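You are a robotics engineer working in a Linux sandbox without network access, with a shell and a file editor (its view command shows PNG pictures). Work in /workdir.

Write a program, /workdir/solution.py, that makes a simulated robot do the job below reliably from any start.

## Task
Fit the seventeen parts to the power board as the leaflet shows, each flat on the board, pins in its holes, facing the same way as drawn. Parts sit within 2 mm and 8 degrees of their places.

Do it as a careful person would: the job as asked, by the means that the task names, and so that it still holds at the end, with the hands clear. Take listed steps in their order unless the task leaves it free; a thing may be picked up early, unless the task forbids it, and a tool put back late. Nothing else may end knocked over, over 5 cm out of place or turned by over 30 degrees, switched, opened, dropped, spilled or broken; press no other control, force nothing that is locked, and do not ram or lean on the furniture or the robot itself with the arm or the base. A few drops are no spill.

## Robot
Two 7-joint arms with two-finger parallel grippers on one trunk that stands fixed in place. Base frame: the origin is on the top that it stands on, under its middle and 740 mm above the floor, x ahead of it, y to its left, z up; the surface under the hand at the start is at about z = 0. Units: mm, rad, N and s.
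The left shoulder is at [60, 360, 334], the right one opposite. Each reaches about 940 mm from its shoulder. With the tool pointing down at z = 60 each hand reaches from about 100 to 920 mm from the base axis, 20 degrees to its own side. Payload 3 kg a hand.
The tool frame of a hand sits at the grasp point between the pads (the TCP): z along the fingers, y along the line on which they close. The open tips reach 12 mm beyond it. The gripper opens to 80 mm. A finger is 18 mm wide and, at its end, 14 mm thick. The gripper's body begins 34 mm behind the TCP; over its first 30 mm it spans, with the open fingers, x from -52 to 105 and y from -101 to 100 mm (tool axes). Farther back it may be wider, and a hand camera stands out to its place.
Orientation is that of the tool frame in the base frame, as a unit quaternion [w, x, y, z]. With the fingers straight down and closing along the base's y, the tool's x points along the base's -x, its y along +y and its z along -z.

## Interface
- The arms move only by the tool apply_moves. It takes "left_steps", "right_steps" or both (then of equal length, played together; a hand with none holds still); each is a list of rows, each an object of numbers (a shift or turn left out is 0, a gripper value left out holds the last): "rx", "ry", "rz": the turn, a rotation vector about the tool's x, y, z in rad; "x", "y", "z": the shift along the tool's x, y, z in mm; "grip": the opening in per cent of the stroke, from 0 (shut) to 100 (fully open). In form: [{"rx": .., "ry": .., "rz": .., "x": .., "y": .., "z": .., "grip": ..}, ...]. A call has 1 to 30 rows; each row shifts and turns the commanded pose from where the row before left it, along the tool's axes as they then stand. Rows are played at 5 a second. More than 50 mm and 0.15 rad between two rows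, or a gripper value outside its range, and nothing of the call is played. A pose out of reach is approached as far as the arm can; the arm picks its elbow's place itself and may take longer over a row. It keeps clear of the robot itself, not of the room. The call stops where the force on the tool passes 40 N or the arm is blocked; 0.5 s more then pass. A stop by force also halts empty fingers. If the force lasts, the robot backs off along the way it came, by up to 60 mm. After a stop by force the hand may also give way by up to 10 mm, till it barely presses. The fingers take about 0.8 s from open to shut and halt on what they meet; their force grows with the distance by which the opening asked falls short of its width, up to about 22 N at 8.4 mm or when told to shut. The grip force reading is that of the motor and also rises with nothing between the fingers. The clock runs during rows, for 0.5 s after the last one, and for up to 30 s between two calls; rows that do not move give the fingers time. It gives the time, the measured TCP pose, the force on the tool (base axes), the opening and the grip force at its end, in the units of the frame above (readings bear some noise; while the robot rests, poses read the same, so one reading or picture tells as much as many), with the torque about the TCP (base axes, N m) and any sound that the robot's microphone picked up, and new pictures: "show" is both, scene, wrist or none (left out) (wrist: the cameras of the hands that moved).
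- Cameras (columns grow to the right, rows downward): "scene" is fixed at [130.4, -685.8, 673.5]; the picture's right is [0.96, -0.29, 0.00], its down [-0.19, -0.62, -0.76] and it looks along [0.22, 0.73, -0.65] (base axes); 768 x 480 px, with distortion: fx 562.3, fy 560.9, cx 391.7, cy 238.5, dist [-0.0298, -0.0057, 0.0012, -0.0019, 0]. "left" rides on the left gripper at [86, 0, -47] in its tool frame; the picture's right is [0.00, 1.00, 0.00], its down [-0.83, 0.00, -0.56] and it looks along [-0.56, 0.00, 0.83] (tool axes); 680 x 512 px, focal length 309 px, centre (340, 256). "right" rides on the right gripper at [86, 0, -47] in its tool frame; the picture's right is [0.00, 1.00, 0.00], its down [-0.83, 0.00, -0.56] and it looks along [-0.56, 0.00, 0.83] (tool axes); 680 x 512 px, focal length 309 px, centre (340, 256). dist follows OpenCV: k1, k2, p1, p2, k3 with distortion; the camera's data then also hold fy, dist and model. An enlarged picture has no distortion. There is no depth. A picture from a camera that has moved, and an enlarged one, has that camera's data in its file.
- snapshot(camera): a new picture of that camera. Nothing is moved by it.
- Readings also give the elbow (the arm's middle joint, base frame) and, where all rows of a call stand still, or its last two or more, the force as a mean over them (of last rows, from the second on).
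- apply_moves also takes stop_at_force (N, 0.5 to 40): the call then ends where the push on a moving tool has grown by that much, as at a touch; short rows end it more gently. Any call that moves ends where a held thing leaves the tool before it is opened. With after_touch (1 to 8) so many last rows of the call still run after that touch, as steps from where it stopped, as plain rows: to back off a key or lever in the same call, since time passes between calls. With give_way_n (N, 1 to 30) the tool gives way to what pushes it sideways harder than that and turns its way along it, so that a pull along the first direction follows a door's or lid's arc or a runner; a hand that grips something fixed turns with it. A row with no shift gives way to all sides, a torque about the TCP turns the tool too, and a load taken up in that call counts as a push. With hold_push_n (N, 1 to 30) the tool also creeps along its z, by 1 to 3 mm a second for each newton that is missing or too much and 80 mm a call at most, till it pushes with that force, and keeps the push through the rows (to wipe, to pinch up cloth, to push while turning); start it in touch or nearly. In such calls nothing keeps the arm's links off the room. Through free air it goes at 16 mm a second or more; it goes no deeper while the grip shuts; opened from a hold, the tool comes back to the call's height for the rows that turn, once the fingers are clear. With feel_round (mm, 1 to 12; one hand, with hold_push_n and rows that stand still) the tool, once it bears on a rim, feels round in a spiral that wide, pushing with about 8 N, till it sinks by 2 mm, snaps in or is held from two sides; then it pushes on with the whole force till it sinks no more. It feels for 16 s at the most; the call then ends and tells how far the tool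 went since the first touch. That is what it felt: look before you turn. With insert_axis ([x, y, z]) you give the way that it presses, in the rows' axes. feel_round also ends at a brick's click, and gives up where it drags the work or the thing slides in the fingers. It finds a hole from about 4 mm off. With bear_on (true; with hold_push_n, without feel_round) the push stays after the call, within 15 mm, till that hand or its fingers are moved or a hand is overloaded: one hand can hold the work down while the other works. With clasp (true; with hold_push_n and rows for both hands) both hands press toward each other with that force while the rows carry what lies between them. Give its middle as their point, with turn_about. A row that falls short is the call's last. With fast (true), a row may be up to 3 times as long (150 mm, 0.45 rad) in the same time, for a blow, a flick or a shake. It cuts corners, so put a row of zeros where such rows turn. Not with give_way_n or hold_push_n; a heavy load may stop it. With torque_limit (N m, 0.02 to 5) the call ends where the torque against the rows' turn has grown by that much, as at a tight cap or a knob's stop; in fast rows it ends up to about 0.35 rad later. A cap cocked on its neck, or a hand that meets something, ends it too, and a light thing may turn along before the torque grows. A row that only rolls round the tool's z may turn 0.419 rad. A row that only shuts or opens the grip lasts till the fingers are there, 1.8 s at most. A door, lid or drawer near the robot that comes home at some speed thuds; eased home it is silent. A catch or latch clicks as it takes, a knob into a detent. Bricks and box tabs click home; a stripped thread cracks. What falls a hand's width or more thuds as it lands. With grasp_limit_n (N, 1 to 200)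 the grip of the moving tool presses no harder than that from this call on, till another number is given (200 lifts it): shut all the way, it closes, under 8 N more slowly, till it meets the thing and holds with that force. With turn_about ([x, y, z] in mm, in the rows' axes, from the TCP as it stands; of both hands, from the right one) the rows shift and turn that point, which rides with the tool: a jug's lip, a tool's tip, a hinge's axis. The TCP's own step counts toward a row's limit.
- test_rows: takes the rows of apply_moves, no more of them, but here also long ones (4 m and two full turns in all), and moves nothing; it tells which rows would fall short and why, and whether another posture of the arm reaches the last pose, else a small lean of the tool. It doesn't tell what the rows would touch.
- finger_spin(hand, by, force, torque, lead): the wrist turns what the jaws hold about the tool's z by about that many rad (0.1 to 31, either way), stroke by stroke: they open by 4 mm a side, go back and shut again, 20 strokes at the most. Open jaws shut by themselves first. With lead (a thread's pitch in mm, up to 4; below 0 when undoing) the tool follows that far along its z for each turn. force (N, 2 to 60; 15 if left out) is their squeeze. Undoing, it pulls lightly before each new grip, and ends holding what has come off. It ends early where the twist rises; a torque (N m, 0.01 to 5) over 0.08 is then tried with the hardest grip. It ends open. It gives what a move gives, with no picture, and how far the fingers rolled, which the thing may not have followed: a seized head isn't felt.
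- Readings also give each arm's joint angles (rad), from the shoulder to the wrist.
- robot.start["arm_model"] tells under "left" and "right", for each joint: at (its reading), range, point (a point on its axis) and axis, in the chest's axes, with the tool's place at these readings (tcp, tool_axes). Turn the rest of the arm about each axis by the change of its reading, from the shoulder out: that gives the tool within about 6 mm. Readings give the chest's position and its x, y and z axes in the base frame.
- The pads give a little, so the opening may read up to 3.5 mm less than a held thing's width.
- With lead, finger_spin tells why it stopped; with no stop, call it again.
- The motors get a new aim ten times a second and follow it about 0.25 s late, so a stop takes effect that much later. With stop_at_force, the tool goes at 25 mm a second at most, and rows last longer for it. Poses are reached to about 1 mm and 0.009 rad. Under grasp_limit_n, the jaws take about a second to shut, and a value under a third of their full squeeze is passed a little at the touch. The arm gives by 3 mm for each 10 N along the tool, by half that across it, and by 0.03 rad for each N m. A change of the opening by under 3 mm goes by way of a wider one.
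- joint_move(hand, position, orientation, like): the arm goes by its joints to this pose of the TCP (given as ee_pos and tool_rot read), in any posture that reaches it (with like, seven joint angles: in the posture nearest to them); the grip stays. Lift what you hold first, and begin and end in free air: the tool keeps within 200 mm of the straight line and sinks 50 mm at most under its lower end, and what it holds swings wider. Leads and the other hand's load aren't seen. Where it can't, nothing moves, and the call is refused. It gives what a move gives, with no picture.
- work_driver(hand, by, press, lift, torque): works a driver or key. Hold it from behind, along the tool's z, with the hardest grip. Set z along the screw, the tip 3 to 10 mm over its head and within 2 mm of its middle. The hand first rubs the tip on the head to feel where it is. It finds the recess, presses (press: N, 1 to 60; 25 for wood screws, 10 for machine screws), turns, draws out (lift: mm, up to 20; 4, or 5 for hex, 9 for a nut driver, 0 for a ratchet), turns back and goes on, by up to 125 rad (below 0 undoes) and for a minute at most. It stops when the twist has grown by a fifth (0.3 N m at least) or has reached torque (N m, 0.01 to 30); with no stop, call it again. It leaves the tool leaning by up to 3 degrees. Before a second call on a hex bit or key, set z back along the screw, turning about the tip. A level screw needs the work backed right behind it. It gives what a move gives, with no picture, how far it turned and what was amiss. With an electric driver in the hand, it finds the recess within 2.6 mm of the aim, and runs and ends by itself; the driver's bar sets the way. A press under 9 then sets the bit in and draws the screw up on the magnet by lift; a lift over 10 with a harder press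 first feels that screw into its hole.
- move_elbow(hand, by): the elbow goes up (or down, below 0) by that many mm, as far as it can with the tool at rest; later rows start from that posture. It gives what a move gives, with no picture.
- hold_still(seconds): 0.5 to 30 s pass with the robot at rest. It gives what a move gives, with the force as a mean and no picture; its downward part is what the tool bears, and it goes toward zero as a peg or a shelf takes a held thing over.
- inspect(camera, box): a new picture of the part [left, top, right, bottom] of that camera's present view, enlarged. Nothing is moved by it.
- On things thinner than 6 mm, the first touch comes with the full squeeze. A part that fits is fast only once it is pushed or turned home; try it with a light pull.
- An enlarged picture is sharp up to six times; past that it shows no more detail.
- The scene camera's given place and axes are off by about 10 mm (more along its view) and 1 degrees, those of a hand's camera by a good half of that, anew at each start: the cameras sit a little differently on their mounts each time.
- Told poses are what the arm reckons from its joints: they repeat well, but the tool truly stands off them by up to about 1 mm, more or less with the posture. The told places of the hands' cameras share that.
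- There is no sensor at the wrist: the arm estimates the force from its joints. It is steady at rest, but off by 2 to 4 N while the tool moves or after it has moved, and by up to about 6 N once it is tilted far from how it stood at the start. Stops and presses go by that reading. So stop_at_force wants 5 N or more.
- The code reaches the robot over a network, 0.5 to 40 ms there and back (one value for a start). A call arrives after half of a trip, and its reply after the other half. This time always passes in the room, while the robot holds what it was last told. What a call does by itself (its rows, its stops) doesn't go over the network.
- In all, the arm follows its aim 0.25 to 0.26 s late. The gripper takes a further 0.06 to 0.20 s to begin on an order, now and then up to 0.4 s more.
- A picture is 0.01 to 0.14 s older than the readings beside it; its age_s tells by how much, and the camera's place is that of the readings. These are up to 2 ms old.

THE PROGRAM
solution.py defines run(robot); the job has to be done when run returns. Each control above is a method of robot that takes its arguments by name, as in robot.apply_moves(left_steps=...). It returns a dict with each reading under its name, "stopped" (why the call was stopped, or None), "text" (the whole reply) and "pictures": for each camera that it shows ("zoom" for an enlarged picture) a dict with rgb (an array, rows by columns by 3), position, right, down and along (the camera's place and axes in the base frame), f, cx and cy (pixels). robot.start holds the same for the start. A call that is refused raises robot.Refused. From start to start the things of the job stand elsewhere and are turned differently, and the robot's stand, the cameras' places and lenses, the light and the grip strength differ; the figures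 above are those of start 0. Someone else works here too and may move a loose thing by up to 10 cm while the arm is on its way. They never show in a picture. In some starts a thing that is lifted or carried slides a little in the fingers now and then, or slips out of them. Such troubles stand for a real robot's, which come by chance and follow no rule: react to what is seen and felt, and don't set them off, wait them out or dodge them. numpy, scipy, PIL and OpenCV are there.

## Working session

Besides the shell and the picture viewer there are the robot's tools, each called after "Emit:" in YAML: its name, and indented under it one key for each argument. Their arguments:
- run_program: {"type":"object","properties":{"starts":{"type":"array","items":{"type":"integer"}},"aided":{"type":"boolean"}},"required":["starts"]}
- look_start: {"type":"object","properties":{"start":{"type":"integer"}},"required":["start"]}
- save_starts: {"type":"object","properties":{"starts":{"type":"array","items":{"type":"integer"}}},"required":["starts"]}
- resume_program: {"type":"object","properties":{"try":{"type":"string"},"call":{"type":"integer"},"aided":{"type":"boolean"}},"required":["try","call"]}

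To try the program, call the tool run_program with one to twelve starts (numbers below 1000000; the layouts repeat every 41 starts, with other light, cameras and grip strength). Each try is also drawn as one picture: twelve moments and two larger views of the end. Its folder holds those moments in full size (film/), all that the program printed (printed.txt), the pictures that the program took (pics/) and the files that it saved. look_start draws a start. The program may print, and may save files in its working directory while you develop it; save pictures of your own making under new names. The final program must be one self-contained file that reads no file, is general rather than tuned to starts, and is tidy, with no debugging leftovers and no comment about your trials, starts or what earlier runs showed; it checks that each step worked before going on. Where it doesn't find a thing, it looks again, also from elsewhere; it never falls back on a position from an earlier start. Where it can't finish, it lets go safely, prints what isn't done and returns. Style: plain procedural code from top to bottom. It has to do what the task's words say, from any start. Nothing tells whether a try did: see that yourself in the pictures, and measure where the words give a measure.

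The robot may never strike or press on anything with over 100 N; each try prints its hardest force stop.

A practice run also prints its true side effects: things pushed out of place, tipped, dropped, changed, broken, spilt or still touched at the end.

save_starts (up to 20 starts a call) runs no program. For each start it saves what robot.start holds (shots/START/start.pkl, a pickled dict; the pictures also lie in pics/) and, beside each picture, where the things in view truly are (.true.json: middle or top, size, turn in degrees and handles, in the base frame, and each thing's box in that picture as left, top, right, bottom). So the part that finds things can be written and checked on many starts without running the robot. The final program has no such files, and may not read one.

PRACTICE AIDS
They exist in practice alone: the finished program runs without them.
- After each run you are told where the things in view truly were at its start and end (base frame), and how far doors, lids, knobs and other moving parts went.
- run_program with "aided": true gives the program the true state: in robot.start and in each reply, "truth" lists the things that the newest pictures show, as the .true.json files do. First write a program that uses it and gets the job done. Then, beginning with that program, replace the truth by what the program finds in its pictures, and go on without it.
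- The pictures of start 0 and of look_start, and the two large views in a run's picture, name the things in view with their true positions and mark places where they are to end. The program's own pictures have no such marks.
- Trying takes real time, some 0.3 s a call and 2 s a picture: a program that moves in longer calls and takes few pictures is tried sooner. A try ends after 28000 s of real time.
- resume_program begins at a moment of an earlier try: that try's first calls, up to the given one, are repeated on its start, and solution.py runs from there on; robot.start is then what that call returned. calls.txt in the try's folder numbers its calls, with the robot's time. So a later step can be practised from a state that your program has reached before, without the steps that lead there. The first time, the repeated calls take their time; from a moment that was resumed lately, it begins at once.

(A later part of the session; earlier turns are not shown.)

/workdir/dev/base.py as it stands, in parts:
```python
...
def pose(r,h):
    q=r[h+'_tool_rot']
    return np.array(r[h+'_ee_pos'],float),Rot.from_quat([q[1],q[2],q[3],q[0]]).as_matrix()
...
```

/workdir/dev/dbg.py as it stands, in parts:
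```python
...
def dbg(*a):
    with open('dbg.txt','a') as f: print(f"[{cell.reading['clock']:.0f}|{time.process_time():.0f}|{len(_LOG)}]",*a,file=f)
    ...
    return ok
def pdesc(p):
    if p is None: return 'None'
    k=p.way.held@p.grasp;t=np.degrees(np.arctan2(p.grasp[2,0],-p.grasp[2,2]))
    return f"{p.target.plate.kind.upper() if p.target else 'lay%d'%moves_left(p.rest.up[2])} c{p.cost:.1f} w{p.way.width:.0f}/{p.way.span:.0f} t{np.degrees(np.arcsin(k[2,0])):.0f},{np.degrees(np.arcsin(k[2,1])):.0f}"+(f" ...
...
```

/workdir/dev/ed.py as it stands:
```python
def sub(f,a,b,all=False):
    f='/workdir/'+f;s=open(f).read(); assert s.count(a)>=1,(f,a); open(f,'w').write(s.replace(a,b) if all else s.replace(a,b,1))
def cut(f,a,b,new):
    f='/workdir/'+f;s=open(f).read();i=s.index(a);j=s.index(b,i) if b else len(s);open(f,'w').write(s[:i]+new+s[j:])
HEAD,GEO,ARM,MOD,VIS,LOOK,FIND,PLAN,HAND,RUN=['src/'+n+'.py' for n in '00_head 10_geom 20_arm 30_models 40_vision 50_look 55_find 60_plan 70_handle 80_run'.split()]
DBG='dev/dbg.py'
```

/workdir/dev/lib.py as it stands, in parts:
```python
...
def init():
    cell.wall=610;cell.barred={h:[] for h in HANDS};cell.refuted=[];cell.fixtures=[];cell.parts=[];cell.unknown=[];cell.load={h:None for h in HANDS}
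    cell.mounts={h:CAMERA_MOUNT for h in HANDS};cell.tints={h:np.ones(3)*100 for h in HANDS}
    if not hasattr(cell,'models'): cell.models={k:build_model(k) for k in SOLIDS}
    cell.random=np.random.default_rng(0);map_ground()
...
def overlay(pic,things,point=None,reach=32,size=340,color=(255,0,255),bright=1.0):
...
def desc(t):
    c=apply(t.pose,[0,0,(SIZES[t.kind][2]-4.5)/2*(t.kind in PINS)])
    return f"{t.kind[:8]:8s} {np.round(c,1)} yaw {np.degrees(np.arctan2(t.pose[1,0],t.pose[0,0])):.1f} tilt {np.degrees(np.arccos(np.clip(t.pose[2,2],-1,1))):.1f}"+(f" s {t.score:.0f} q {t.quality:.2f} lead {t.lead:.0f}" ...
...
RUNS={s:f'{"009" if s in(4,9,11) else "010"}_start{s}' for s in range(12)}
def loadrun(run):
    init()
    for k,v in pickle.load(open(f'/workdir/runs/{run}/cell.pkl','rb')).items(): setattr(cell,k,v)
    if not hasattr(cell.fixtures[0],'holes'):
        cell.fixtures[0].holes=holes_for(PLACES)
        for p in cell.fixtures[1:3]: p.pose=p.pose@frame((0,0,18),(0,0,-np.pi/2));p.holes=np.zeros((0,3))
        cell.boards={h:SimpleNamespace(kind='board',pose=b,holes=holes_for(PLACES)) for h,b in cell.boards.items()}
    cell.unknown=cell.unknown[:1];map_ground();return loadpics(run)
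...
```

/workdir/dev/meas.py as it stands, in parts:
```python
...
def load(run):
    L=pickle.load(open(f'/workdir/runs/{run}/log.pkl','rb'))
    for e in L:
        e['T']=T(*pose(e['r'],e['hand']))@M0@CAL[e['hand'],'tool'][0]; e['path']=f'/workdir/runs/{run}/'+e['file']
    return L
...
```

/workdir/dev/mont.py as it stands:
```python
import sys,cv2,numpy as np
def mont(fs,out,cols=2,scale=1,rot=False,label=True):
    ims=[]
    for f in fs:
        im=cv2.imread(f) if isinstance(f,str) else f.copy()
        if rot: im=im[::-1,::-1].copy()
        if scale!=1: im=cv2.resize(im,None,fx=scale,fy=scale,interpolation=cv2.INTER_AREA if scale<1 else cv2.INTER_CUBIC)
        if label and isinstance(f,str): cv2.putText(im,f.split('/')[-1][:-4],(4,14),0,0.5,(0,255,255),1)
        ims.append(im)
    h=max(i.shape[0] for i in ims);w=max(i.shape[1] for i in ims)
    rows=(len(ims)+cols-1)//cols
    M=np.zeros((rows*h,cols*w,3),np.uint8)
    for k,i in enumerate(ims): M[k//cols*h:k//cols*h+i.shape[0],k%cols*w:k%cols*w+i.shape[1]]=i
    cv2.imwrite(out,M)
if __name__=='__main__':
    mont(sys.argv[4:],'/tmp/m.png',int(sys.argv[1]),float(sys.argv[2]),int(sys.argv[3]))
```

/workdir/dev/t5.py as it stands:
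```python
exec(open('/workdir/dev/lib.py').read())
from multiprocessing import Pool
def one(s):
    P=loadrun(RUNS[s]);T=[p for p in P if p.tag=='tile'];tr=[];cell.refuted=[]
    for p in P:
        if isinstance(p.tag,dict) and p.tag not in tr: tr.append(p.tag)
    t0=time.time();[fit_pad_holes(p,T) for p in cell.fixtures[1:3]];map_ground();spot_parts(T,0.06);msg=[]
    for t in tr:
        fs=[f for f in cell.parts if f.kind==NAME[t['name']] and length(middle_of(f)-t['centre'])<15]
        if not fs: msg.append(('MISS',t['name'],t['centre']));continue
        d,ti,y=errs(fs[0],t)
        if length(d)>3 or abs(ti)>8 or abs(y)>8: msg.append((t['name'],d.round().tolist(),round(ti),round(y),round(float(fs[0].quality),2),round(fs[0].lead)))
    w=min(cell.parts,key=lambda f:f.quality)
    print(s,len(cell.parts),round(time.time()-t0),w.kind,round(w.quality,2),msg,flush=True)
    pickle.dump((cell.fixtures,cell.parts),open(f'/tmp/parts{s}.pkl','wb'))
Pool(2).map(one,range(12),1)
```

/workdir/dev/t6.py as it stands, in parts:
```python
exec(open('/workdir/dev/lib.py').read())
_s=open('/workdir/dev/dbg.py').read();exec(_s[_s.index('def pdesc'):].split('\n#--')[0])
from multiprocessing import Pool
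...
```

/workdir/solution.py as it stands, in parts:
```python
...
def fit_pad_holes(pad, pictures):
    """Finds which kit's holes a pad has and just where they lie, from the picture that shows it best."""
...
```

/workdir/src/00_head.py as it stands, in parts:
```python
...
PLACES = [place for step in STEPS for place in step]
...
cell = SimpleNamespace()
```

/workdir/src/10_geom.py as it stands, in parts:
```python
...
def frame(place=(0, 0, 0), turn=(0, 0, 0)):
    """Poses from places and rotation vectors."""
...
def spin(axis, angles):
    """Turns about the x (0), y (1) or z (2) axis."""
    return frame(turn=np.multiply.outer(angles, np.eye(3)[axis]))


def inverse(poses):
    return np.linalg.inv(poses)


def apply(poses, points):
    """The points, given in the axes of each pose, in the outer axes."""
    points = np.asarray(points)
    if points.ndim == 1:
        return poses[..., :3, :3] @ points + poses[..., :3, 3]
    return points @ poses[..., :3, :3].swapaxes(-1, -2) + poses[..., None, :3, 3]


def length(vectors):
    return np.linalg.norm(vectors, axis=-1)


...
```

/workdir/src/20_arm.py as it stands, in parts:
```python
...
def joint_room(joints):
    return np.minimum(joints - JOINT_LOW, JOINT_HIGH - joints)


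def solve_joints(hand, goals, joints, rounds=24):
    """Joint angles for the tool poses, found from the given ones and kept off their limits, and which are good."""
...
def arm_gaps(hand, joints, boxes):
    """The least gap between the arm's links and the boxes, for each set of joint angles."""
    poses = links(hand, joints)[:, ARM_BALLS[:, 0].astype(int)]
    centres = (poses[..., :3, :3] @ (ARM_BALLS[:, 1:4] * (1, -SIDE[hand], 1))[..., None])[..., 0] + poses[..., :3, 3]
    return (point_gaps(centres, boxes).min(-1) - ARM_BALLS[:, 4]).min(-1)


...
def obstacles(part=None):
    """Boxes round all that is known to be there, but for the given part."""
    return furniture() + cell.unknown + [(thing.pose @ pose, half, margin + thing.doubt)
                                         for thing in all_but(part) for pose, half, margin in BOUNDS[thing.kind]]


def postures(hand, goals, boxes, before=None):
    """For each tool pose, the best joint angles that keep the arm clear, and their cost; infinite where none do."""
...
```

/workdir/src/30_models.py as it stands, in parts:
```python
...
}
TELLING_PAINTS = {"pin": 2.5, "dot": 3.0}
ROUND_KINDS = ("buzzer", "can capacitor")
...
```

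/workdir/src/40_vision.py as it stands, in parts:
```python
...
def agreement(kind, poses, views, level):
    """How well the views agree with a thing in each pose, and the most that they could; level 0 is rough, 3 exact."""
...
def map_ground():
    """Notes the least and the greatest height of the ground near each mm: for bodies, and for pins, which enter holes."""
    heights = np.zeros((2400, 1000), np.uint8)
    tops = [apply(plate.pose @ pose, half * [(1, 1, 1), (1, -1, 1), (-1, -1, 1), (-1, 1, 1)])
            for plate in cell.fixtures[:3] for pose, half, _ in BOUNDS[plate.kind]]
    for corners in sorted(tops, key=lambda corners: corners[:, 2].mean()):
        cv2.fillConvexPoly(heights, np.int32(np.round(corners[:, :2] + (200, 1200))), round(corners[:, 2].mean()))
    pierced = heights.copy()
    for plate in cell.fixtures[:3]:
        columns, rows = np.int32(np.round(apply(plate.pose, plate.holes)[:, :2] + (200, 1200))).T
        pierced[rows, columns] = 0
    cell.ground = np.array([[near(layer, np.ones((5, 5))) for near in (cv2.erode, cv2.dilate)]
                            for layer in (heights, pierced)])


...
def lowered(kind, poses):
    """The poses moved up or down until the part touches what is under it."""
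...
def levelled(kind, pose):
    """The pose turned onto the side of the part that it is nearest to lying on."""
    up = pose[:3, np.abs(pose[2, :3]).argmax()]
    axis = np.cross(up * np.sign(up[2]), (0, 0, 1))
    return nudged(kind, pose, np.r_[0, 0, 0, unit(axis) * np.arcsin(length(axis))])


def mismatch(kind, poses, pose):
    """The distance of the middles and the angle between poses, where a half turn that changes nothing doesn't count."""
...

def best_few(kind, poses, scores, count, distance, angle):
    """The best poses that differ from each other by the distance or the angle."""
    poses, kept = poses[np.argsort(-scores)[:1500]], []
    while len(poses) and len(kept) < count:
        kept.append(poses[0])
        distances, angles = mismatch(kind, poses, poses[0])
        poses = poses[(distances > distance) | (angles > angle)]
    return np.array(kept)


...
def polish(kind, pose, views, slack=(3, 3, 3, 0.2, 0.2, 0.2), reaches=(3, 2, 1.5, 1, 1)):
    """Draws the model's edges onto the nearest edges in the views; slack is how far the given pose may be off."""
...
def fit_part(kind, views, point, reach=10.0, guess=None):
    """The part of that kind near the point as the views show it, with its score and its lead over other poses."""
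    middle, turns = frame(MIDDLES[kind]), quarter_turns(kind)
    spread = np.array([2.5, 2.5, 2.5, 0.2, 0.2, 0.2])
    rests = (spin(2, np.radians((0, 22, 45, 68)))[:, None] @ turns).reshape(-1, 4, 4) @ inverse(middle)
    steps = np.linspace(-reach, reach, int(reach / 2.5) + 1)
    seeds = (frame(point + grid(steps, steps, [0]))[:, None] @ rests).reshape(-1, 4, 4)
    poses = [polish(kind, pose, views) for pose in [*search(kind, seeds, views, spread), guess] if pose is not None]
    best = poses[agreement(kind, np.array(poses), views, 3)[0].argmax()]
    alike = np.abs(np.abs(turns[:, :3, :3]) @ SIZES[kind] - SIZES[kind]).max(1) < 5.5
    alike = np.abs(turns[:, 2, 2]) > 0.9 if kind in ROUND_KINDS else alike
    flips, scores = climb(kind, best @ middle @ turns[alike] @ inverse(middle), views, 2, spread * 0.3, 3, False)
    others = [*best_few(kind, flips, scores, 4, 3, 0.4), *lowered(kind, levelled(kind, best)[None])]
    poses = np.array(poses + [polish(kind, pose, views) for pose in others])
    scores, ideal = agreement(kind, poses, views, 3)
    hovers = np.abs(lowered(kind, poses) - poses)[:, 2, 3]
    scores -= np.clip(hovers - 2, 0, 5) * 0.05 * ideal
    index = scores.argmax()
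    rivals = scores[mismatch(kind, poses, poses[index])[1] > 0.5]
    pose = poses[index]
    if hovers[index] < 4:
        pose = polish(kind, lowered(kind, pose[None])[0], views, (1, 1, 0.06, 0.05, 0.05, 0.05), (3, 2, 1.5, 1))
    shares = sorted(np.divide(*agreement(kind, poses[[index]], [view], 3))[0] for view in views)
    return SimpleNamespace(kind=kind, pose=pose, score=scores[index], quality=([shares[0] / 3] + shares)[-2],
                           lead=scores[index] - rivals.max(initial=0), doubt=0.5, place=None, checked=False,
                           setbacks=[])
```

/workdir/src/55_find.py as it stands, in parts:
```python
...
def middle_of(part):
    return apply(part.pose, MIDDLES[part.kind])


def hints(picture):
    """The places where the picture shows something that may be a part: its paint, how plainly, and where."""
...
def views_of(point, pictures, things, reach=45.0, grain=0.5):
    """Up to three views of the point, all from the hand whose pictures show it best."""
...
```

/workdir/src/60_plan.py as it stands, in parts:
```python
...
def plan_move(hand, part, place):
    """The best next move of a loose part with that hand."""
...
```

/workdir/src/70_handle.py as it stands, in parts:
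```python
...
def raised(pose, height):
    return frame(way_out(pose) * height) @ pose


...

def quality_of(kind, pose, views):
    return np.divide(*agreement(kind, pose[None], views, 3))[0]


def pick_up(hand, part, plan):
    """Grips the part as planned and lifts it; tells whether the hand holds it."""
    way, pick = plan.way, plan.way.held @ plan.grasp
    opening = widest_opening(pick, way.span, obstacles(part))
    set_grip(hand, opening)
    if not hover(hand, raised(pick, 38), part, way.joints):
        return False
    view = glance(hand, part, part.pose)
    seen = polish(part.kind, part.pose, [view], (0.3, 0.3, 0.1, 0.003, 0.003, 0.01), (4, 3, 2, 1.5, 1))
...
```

View /tmp/m.png

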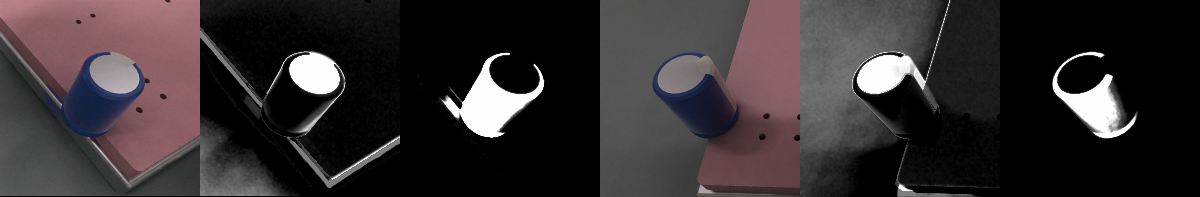

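```bash
cd /workdir; python3 - <<'E'
exec(open('/workdir/dev/ed.py').read())
sub(VIS,'''    others = [*best_few(kind, flips, scores, 4, 3, 0.4), *lowered(kind, levelled(kind, best)[None])]
''','''    others = [*best_few(kind, flips, scores, 4, 3, 0.4), *lowered(kind, levelled(kind, best)[None])]
    if kind in ROUND_KINDS:
        others.append(best_of(kind, best @ spin(2, np.radians(np.arange(0, 360, 10))), views))
''')
sub(VIS,'''    best = poses[agreement(kind, np.array(poses), views, 3)[0].argmax()]
''','''    best = best_of(kind, np.array(poses), views)
''')
sub(VIS,'''def best_few(''','''def best_of(kind, poses, views):
    return poses[agreement(kind, poses, views, 3)[0].argmax()]


def best_few(''')
sub('dev/t3.py','''    tags=[]
''','''    tags=[];[fit_pad_holes(p,[q for q in P if q.tag=='tile']) for p in cell.fixtures[1:3]];map_ground()
''')
E
python3 dev/t3.py 2 | cut -c1-150; cat > /tmp/a.py <<'E'
exec(open('/workdir/dev/lib.py').read())
R=pickle.load(open('/tmp/t3.pkl','rb'))
for s in range(12):
    P=loadrun(RUNS[s]);[fit_pad_holes(p,[q for q in P if q.tag=='tile']) for p in cell.fixtures[1:3]]
    for x in R:
        f=x['f']
        if x['s']==s and f.pose[2,2]>.8 and f.pose[2,3]>12:
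            pad=min(cell.fixtures[:3],key=lambda p:length(p.pose[:3,3]-f.pose[:3,3]))
            l=apply(inverse(pad.pose)@f.pose,cell.models[f.kind].tips)
            print(s,desc(f),pad.kind,l.round(1).tolist(),length(l[:,None,:2]-pad.holes[:,:2]).min(1))
E
python3 /tmp/a.py
```

```text
buzzer          12/12 dt 0.34 d [ 0.09 -0.1   0.2 ] [0.57 0.43 0.2 ] tilt/yaw [1.51 0.  ] q [0.48 0.74] lead [12. 24. 28.]
white socket    12/12 dt 0.31 d [-0.17 -0.14 -0.16] [0.41 0.38 0.21] tilt/yaw [0.72 0.5 ] q [0.51 0.63] lead [19. 32. 35.]
terminal block  36/36 dt 0.35 d [-0.06  0.23 -0.5 ] [0.6  0.67 0.28] tilt/yaw [0.74 0.5 ] q [0.37 0.71] lead [23. 34. 47.]
relay           36/36 dt 0.31 d [ 0.05  0.05 -0.24] [0.61 0.56 0.19] tilt/yaw [1.5  0.43] q [0.17 0.46] lead [ 7. 26. 54.]
choke           11/11 dt 0.98 d [ 0.21  0.04 -0.28] [0.34 0.61 0.2 ] tilt/yaw [0.94 0.7 ] q [0.28 0.49] lead [123. 140. 151.]
film capacitor  24/24 dt 0.28 d [-0.17 -0.13 -0.13] [0.63 0.53 0.26] tilt/yaw [0.81 0.18] q [0.6  0.79] lead [ 7. 17. 22.]
transformer     12/12 dt 0.89 d [ 0.01 -0.14 -0.44] [0.49 0.47 0.28] tilt/yaw [0.58 0.43] q [0.35 0.52] lead [19. 28. 39.]
can capacitor   23/24 dt 0.67 d [-0.07 -0.13 -0.02] [0.7  0.65 0.18] tilt/yaw [0.77 0.3 ] q [0.57 0.78] lead [ 5. 18. 28.]
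heat sink       23/23 dt 0.95 d [-0.18 -0.09 -0.18] [0.51 0.43 0.38] tilt/yaw [0.39 0.39] q [0.33 0.53] lead [12. 15. 19.]
0 can capa [ 352.7 -246.1   31.3] yaw -97.6 tilt 0.6 s 143 q 0.55 lead 24 | err [-0.3  0.9 -0.7] 0 57
0 can capa [ 352.7 -246.1   31.3] yaw -97.6 tilt 0.6 s 143 q 0.55 lead 24 pad [[80.5, 40.9, -4.9], [81.4, 50.9, -5.0]] [23.77 24.7 ]
7 white so [ 228.5 -165.    22.4] yaw -139.8 tilt 0.3 s 98 q 0.59 lead 30 pad [[-83.0, -64.5, -4.2], [-72.6, -76.7, -4.3]] [37.01 34.94]
10 film cap [ 180.3 -200.7   25.9] yaw -31.6 tilt 1.2 s 166 q 0.75 lead 7 pad [[-60.5, -78.0, -4.6], [-79.8, -67.3, -4.9]] [29.1  35.18]
11 relay    [322.3 -34.3  23.6] yaw 27.0 tilt 0.4 s 122 q 0.60 lead 7 pad [[-74.6, 14.1, -5.1], [-92.5, 0.8, -5.0], [-95.9, 7.5, -5.0]] [19.79 38.99 41.1 ]
```

```bash
cd /workdir; cat > /tmp/a.py <<'E'
exec(open('/workdir/dev/lib.py').read())
R=pickle.load(open('/tmp/t3.pkl','rb'));ims=[]
for x in R:
    f=x['f']
    if f.pose[2,2]>.8 and f.pose[2,3]>12:
        print(x['s'],x['t']);P=loadrun(RUNS[x['s']])
        ims+=[overlay(p,[],middle_of(f),size=280,reach=40,bright=1.3) for p in P if p.tag==x['t']][:3]
mont(ims,'/tmp/m.png',6)
E
python3 /tmp/a.py
```

```text
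0 {'name': 'can capacitor', 'centre': [353.0, -247.0, 32.0], 'size': [22.0, 22.0, 36.0], 'yaw': -155.0, 'tilt': 1, 'foot_top_z': [13.0, 50.0]}
7 {'name': 'wide white socket', 'centre': [228.0, -165.0, 22.0], 'size': [22.0, 10.0, 17.0], 'yaw': -140.0, 'tilt': 0, 'foot_top_z': [14.0, 31.0]}
10 {'name': 'film capacitor', 'centre': [181.0, -200.0, 26.0], 'size': [12.0, 26.0, 26.0], 'yaw': 149.0, 'tilt': 0, 'foot_top_z': [14.0, 39.0]}
11 {'name': 'striped relay', 'centre': [322.0, -34.0, 24.0], 'size': [16.0, 29.0, 22.0], 'yaw': 27.0, 'tilt': 0, 'foot_top_z': [14.0, 35.0]}
```

View /tmp/m.png

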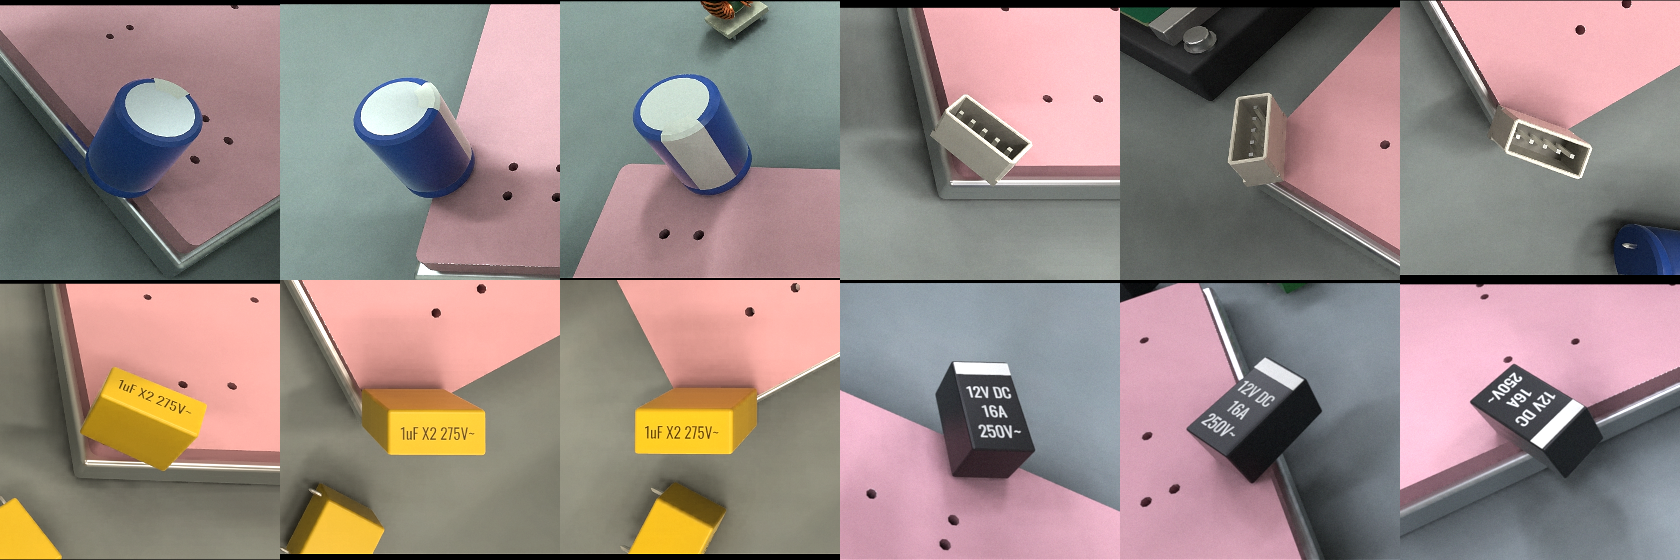

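```bash
cd /workdir; python3 - <<'E'
exec(open('/workdir/dev/ed.py').read())
sub(VIS,'''    if kind in ROUND_KINDS:
        others.append(best_of(kind, best @ spin(2, np.radians(np.arange(0, 360, 10))), views))
''','')
cut(VIS,'''    rivals = scores[mismatch''',None,'''    pose, lead = poses[index], lead_of(kind, poses, scores)
    if kind == "can capacitor":
        rolls = pose @ spin(2, np.radians(np.arange(0, 360, 10)))
        merits = agreement(kind, rolls, views, 3)[0]
        pose, lead = polish(kind, rolls[merits.argmax()], views), min(lead, lead_of(kind, rolls, merits))
    shares = sorted(quality_of(kind, pose, [view]) for view in views)
    if hovers[index] < 4:
        pose = polish(kind, lowered(kind, pose[None])[0], views, (1, 1, 0.06, 0.05, 0.05, 0.05), (3, 2, 1.5, 1))
    return SimpleNamespace(kind=kind, pose=pose, score=scores[index], quality=([shares[0] / 3] + shares)[-2], lead=lead,
                           doubt=0.5, place=None, checked=False, setbacks=[])


''')
sub(VIS,'''def best_of(''','''def quality_of(kind, pose, views):
    return np.divide(*agreement(kind, pose[None], views, 3))[0]


def lead_of(kind, poses, scores):
    """By how much the best pose beats those that are turned otherwise."""
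    return scores.max() - scores[mismatch(kind, poses, poses[scores.argmax()])[1] > 0.5].max(initial=0)


def best_of(''')
cut(HAND,'def quality_of','def pick_up','')
sub(MOD,'"dot": 3.0}','"dot": 3.0, "white": 2.0}')
E
python3 dev/t3.py 2 can relay| cut -c1-150; python3 dev/t5.py
```

```text
relay           36/36 dt 0.29 d [ 0.05  0.03 -0.25] [0.62 0.58 0.2 ] tilt/yaw [1.5  0.41] q [0.17 0.5 ] lead [16. 34. 92.]
can capacitor   23/24 dt 0.67 d [-0.1  -0.13 -0.05] [0.77 0.66 0.2 ] tilt/yaw [0.56 0.29] q [0.55 0.76] lead [ 6. 21. 36.]
0 can capa [ 352.6 -246.1   36.1] yaw -154.7 tilt 1.0 s 155 q 0.63 lead 20 | err [-0.4  0.9  4.1] 0 0
0 17 22 terminal block 0.39 [('wide white socket', [-0.0, 1.0, -1.0], 13, 0, 0.66, 29)]
1 17 25 relay 0.27 []
2 17 19 relay 0.35 []
3 17 20 relay 0.35 [('MISS', 'striped relay', [365.0, 361.0, 11.0])]
5 17 12 relay 0.39 []
4 17 29 heat sink 0.25 [('heat sink', [-1.0, 3.0, 1.0], 1, -1, 0.25, 4), ('striped relay', [-1.0, 3.0, 0.0], 1, 1, 0.45, 103), ('terminal block', [-1.0, 3.0, 1.0], -1, 0, 0.69, 34)]
7 17 12 terminal block 0.28 []
6 17 35 choke 0.19 []
8 17 12 transformer 0.42 []
9 17 19 relay 0.18 [('terminal block', [-2.0, -1.0, -4.0], 2, 1, 0.31, 19)]
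10 17 19 relay 0.22 []
11 17 14 transformer 0.36 [('heat sink', [2.0, 2.0, 1.0], 5, 1, 0.37, 11), ('terminal block', [-0.0, -2.0, 0.0], 9, 1, 0.54, 19)]
```

```bash
cd /workdir; python3 - <<'E'
exec(open('/workdir/dev/ed.py').read())
sub(VIS,'''np.array([[near(layer, np.ones((5, 5))) for near in (cv2.erode, cv2.dilate)]
                            for layer in (heights, pierced)])''','''np.array([[cv2.erode(layer, np.ones((size, size))), cv2.dilate(layer, np.ones((5, 5)))]
                            for layer, size in ((heights, 5), (pierced, 15))])''')
E
cat > /tmp/a.py <<'E'
exec(open('/workdir/dev/lib.py').read())
P=loadrun(RUNS[3]);cell.fixtures,cell.parts=pickle.load(open('/tmp/parts3.pkl','rb'));map_ground()
for f in cell.parts:
    if f.kind in('relay','buzzer') or length(middle_of(f)-(365,361,11))<60: print(desc(f))
T=[p for p in P if p.tag=='tile'];ims=[]
w=min([f for f in cell.parts if f.kind=='relay'],key=lambda f:f.quality)
for c in (np.array([365,361,11.]),middle_of(w)):
    V=views_of(c,T,cell.fixtures);f=fit_part('relay',V,c);print(desc(f))
    ims+=[overlay(p,[f],c,size=280,reach=45,bright=1.3) for p in T if p.file in [v.file for v in V]]
print([(h[0],round(h[1],2),h[2].round()) for p in T for h in hints(p) if length(h[2]-(365,361,11))<30])
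mont(ims,'/tmp/m.png',6)
E
python3 /tmp/a.py
```

```text
transfor [307.9 359.8  18. ] yaw 3.8 tilt 0.7 s 141 q 0.37 lead 22
relay    [170.9 249.3  10.8] yaw 115.0 tilt 0.6 s 146 q 0.41 lead 84
relay    [417.4 -72.4  10.8] yaw -0.1 tilt 1.3 s 111 q 0.44 lead 59
buzzer   [ 190.7 -215.3    8.2] yaw 144.2 tilt 1.5 s 86 q 0.57 lead 16
relay    [528.7 196.7  12.6] yaw -92.1 tilt 160.2 s 55 q 0.35 lead 0
relay    [365.7 361.4  10.8] yaw 150.6 tilt 1.1 s 110 q 0.31 lead 84
relay    [528.3 193.1  10.8] yaw 91.0 tilt 109.7 s 46 q 0.26 lead 0
[('ivory', np.float32(0.25), array([357., 355.,  11.])), ('metal', np.float32(0.35), array([370., 368.,  11.])), ('black', np.float32(0.69), array([373., 355.,  11.])), ('ivory', np.float32(0.28), array([357., 345.,  10.])), ('metal', np.float32(0.34), array([366., 360.,  10.])), ('black', np.float32(0.76), array([372., 374.,  11.])), ('metal', np.float32(0.26), array([366., 369.,   7.])), ('black', np.float32(0.69), array([360., 351.,   7.]))]
```

View /tmp/m.png

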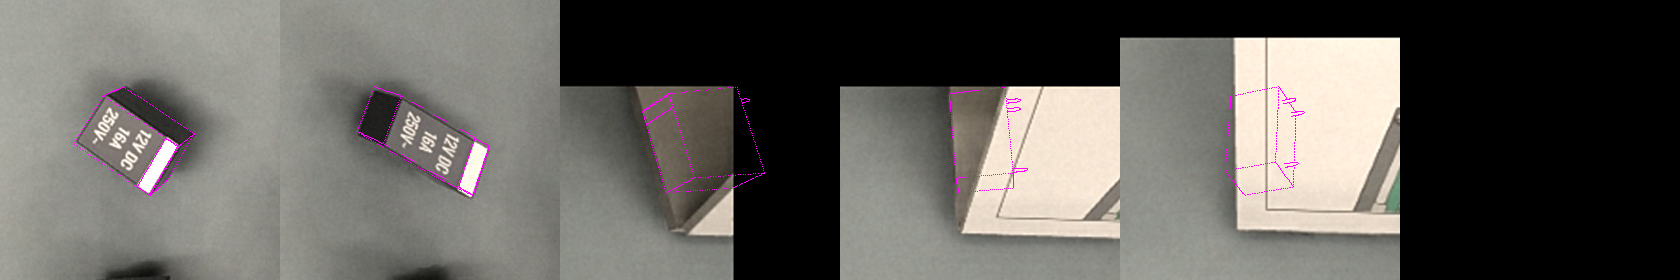

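```bash
cd /workdir; cat >> dev/lib.py <<'E'
def loadstate(run,n):
    init();d,r=pickle.load(open(f'/workdir/runs/{run}/state{n}.pkl','rb'));vars(cell).update(d);cell.reading=r;map_ground()
_s=open('/workdir/dev/dbg.py').read();exec(_s[_s.index('def pdesc'):].split('\n#--')[0])
def near(p): return min(cell.parts,key=lambda t:length(middle_of(t)[:2]-p[:2]))
E
cat > /tmp/a.py <<'E'
exec(open('/workdir/dev/lib.py').read())
for run,n,h,pt,pl in (('012_start5',269,'right',(254,112),3),('012_start5',190,'left',(295,-183),2)):
    loadstate(run,n);t=near(pt);p=plan_move(h,t,PLACES[pl]);print(pdesc(p),p.way.joints,joint_room(p.way.joints).min())
    pick=p.way.held@p.grasp;B=obstacles(t)
    G=np.array([frame((0,0,8))@p.way.held@p.way.grasp]+[raised(pick,z) for z in (0,20,38)]);print(G[:,:3,3])
    j,c=postures(h,G,B,p.way.joints);print(j,c);j,g=solve_joints(h,G,p.way.joints);print(j,g,arm_gaps(h,j,B))
E
python3 /tmp/a.py
```

```text
BOARD c6.0 w23/23 t58,1>-31 l3 [ 1.28  0.59  0.15  2.24 -1.55  1.08 -0.39] 0.8019872967082442
[[254.01 111.72  37.89]
 [242.5  111.81  41.69]
 [242.5  111.99  61.69]
 [242.5  112.14  79.69]]
[[ 1.28  0.59  0.15  2.24 -1.55  1.08 -0.39]
 [ 1.3   0.57  0.17  2.24 -1.53  1.09 -0.39]
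 [ 1.29  0.52  0.17  2.27 -1.5   1.09 -0.43]
 [ 1.29  0.47  0.18  2.29 -1.48  1.09 -0.46]] [0.93  inf  inf  inf]
[[ 1.28  0.59  0.15  2.24 -1.55  1.08 -0.39]
 [ 1.3   0.57  0.17  2.24 -1.53  1.09 -0.39]
 [ 1.29  0.52  0.17  2.27 -1.5   1.09 -0.43]
 [ 1.29  0.47  0.18  2.29 -1.48  1.09 -0.46]] [ True  True  True  True] [20.54  8.95  7.13  5.36]
BOARD c8.8 w14/14 t45,-0>-30 l15 [ 1.35  0.67 -0.06  2.01 -1.33  0.74 -0.68] 1.0248529802115138
[[ 293.64 -182.81   30.9 ]
 [ 285.16 -182.77   34.35]
 [ 285.16 -182.77   54.35]
 [ 285.16 -182.77   72.35]]
[[ 1.35  0.67 -0.06  2.01 -1.33  0.74 -0.68]
 [ 1.36  0.65 -0.05  2.02 -1.32  0.75 -0.68]
 [ 1.36  0.6  -0.05  2.05 -1.3   0.76 -0.71]
 [ 1.36  0.56 -0.04  2.07 -1.28  0.77 -0.74]] [1.95 2.71 2.73 2.74]
[[ 1.35  0.67 -0.06  2.01 -1.33  0.74 -0.68]
 [ 1.36  0.65 -0.05  2.02 -1.32  0.75 -0.68]
 [ 1.36  0.6  -0.05  2.05 -1.3   0.76 -0.71]
 [ 1.36  0.56 -0.04  2.07 -1.28  0.77 -0.74]] [ True  True  True  True] [20.01 20.18 20.94 14.46]
```

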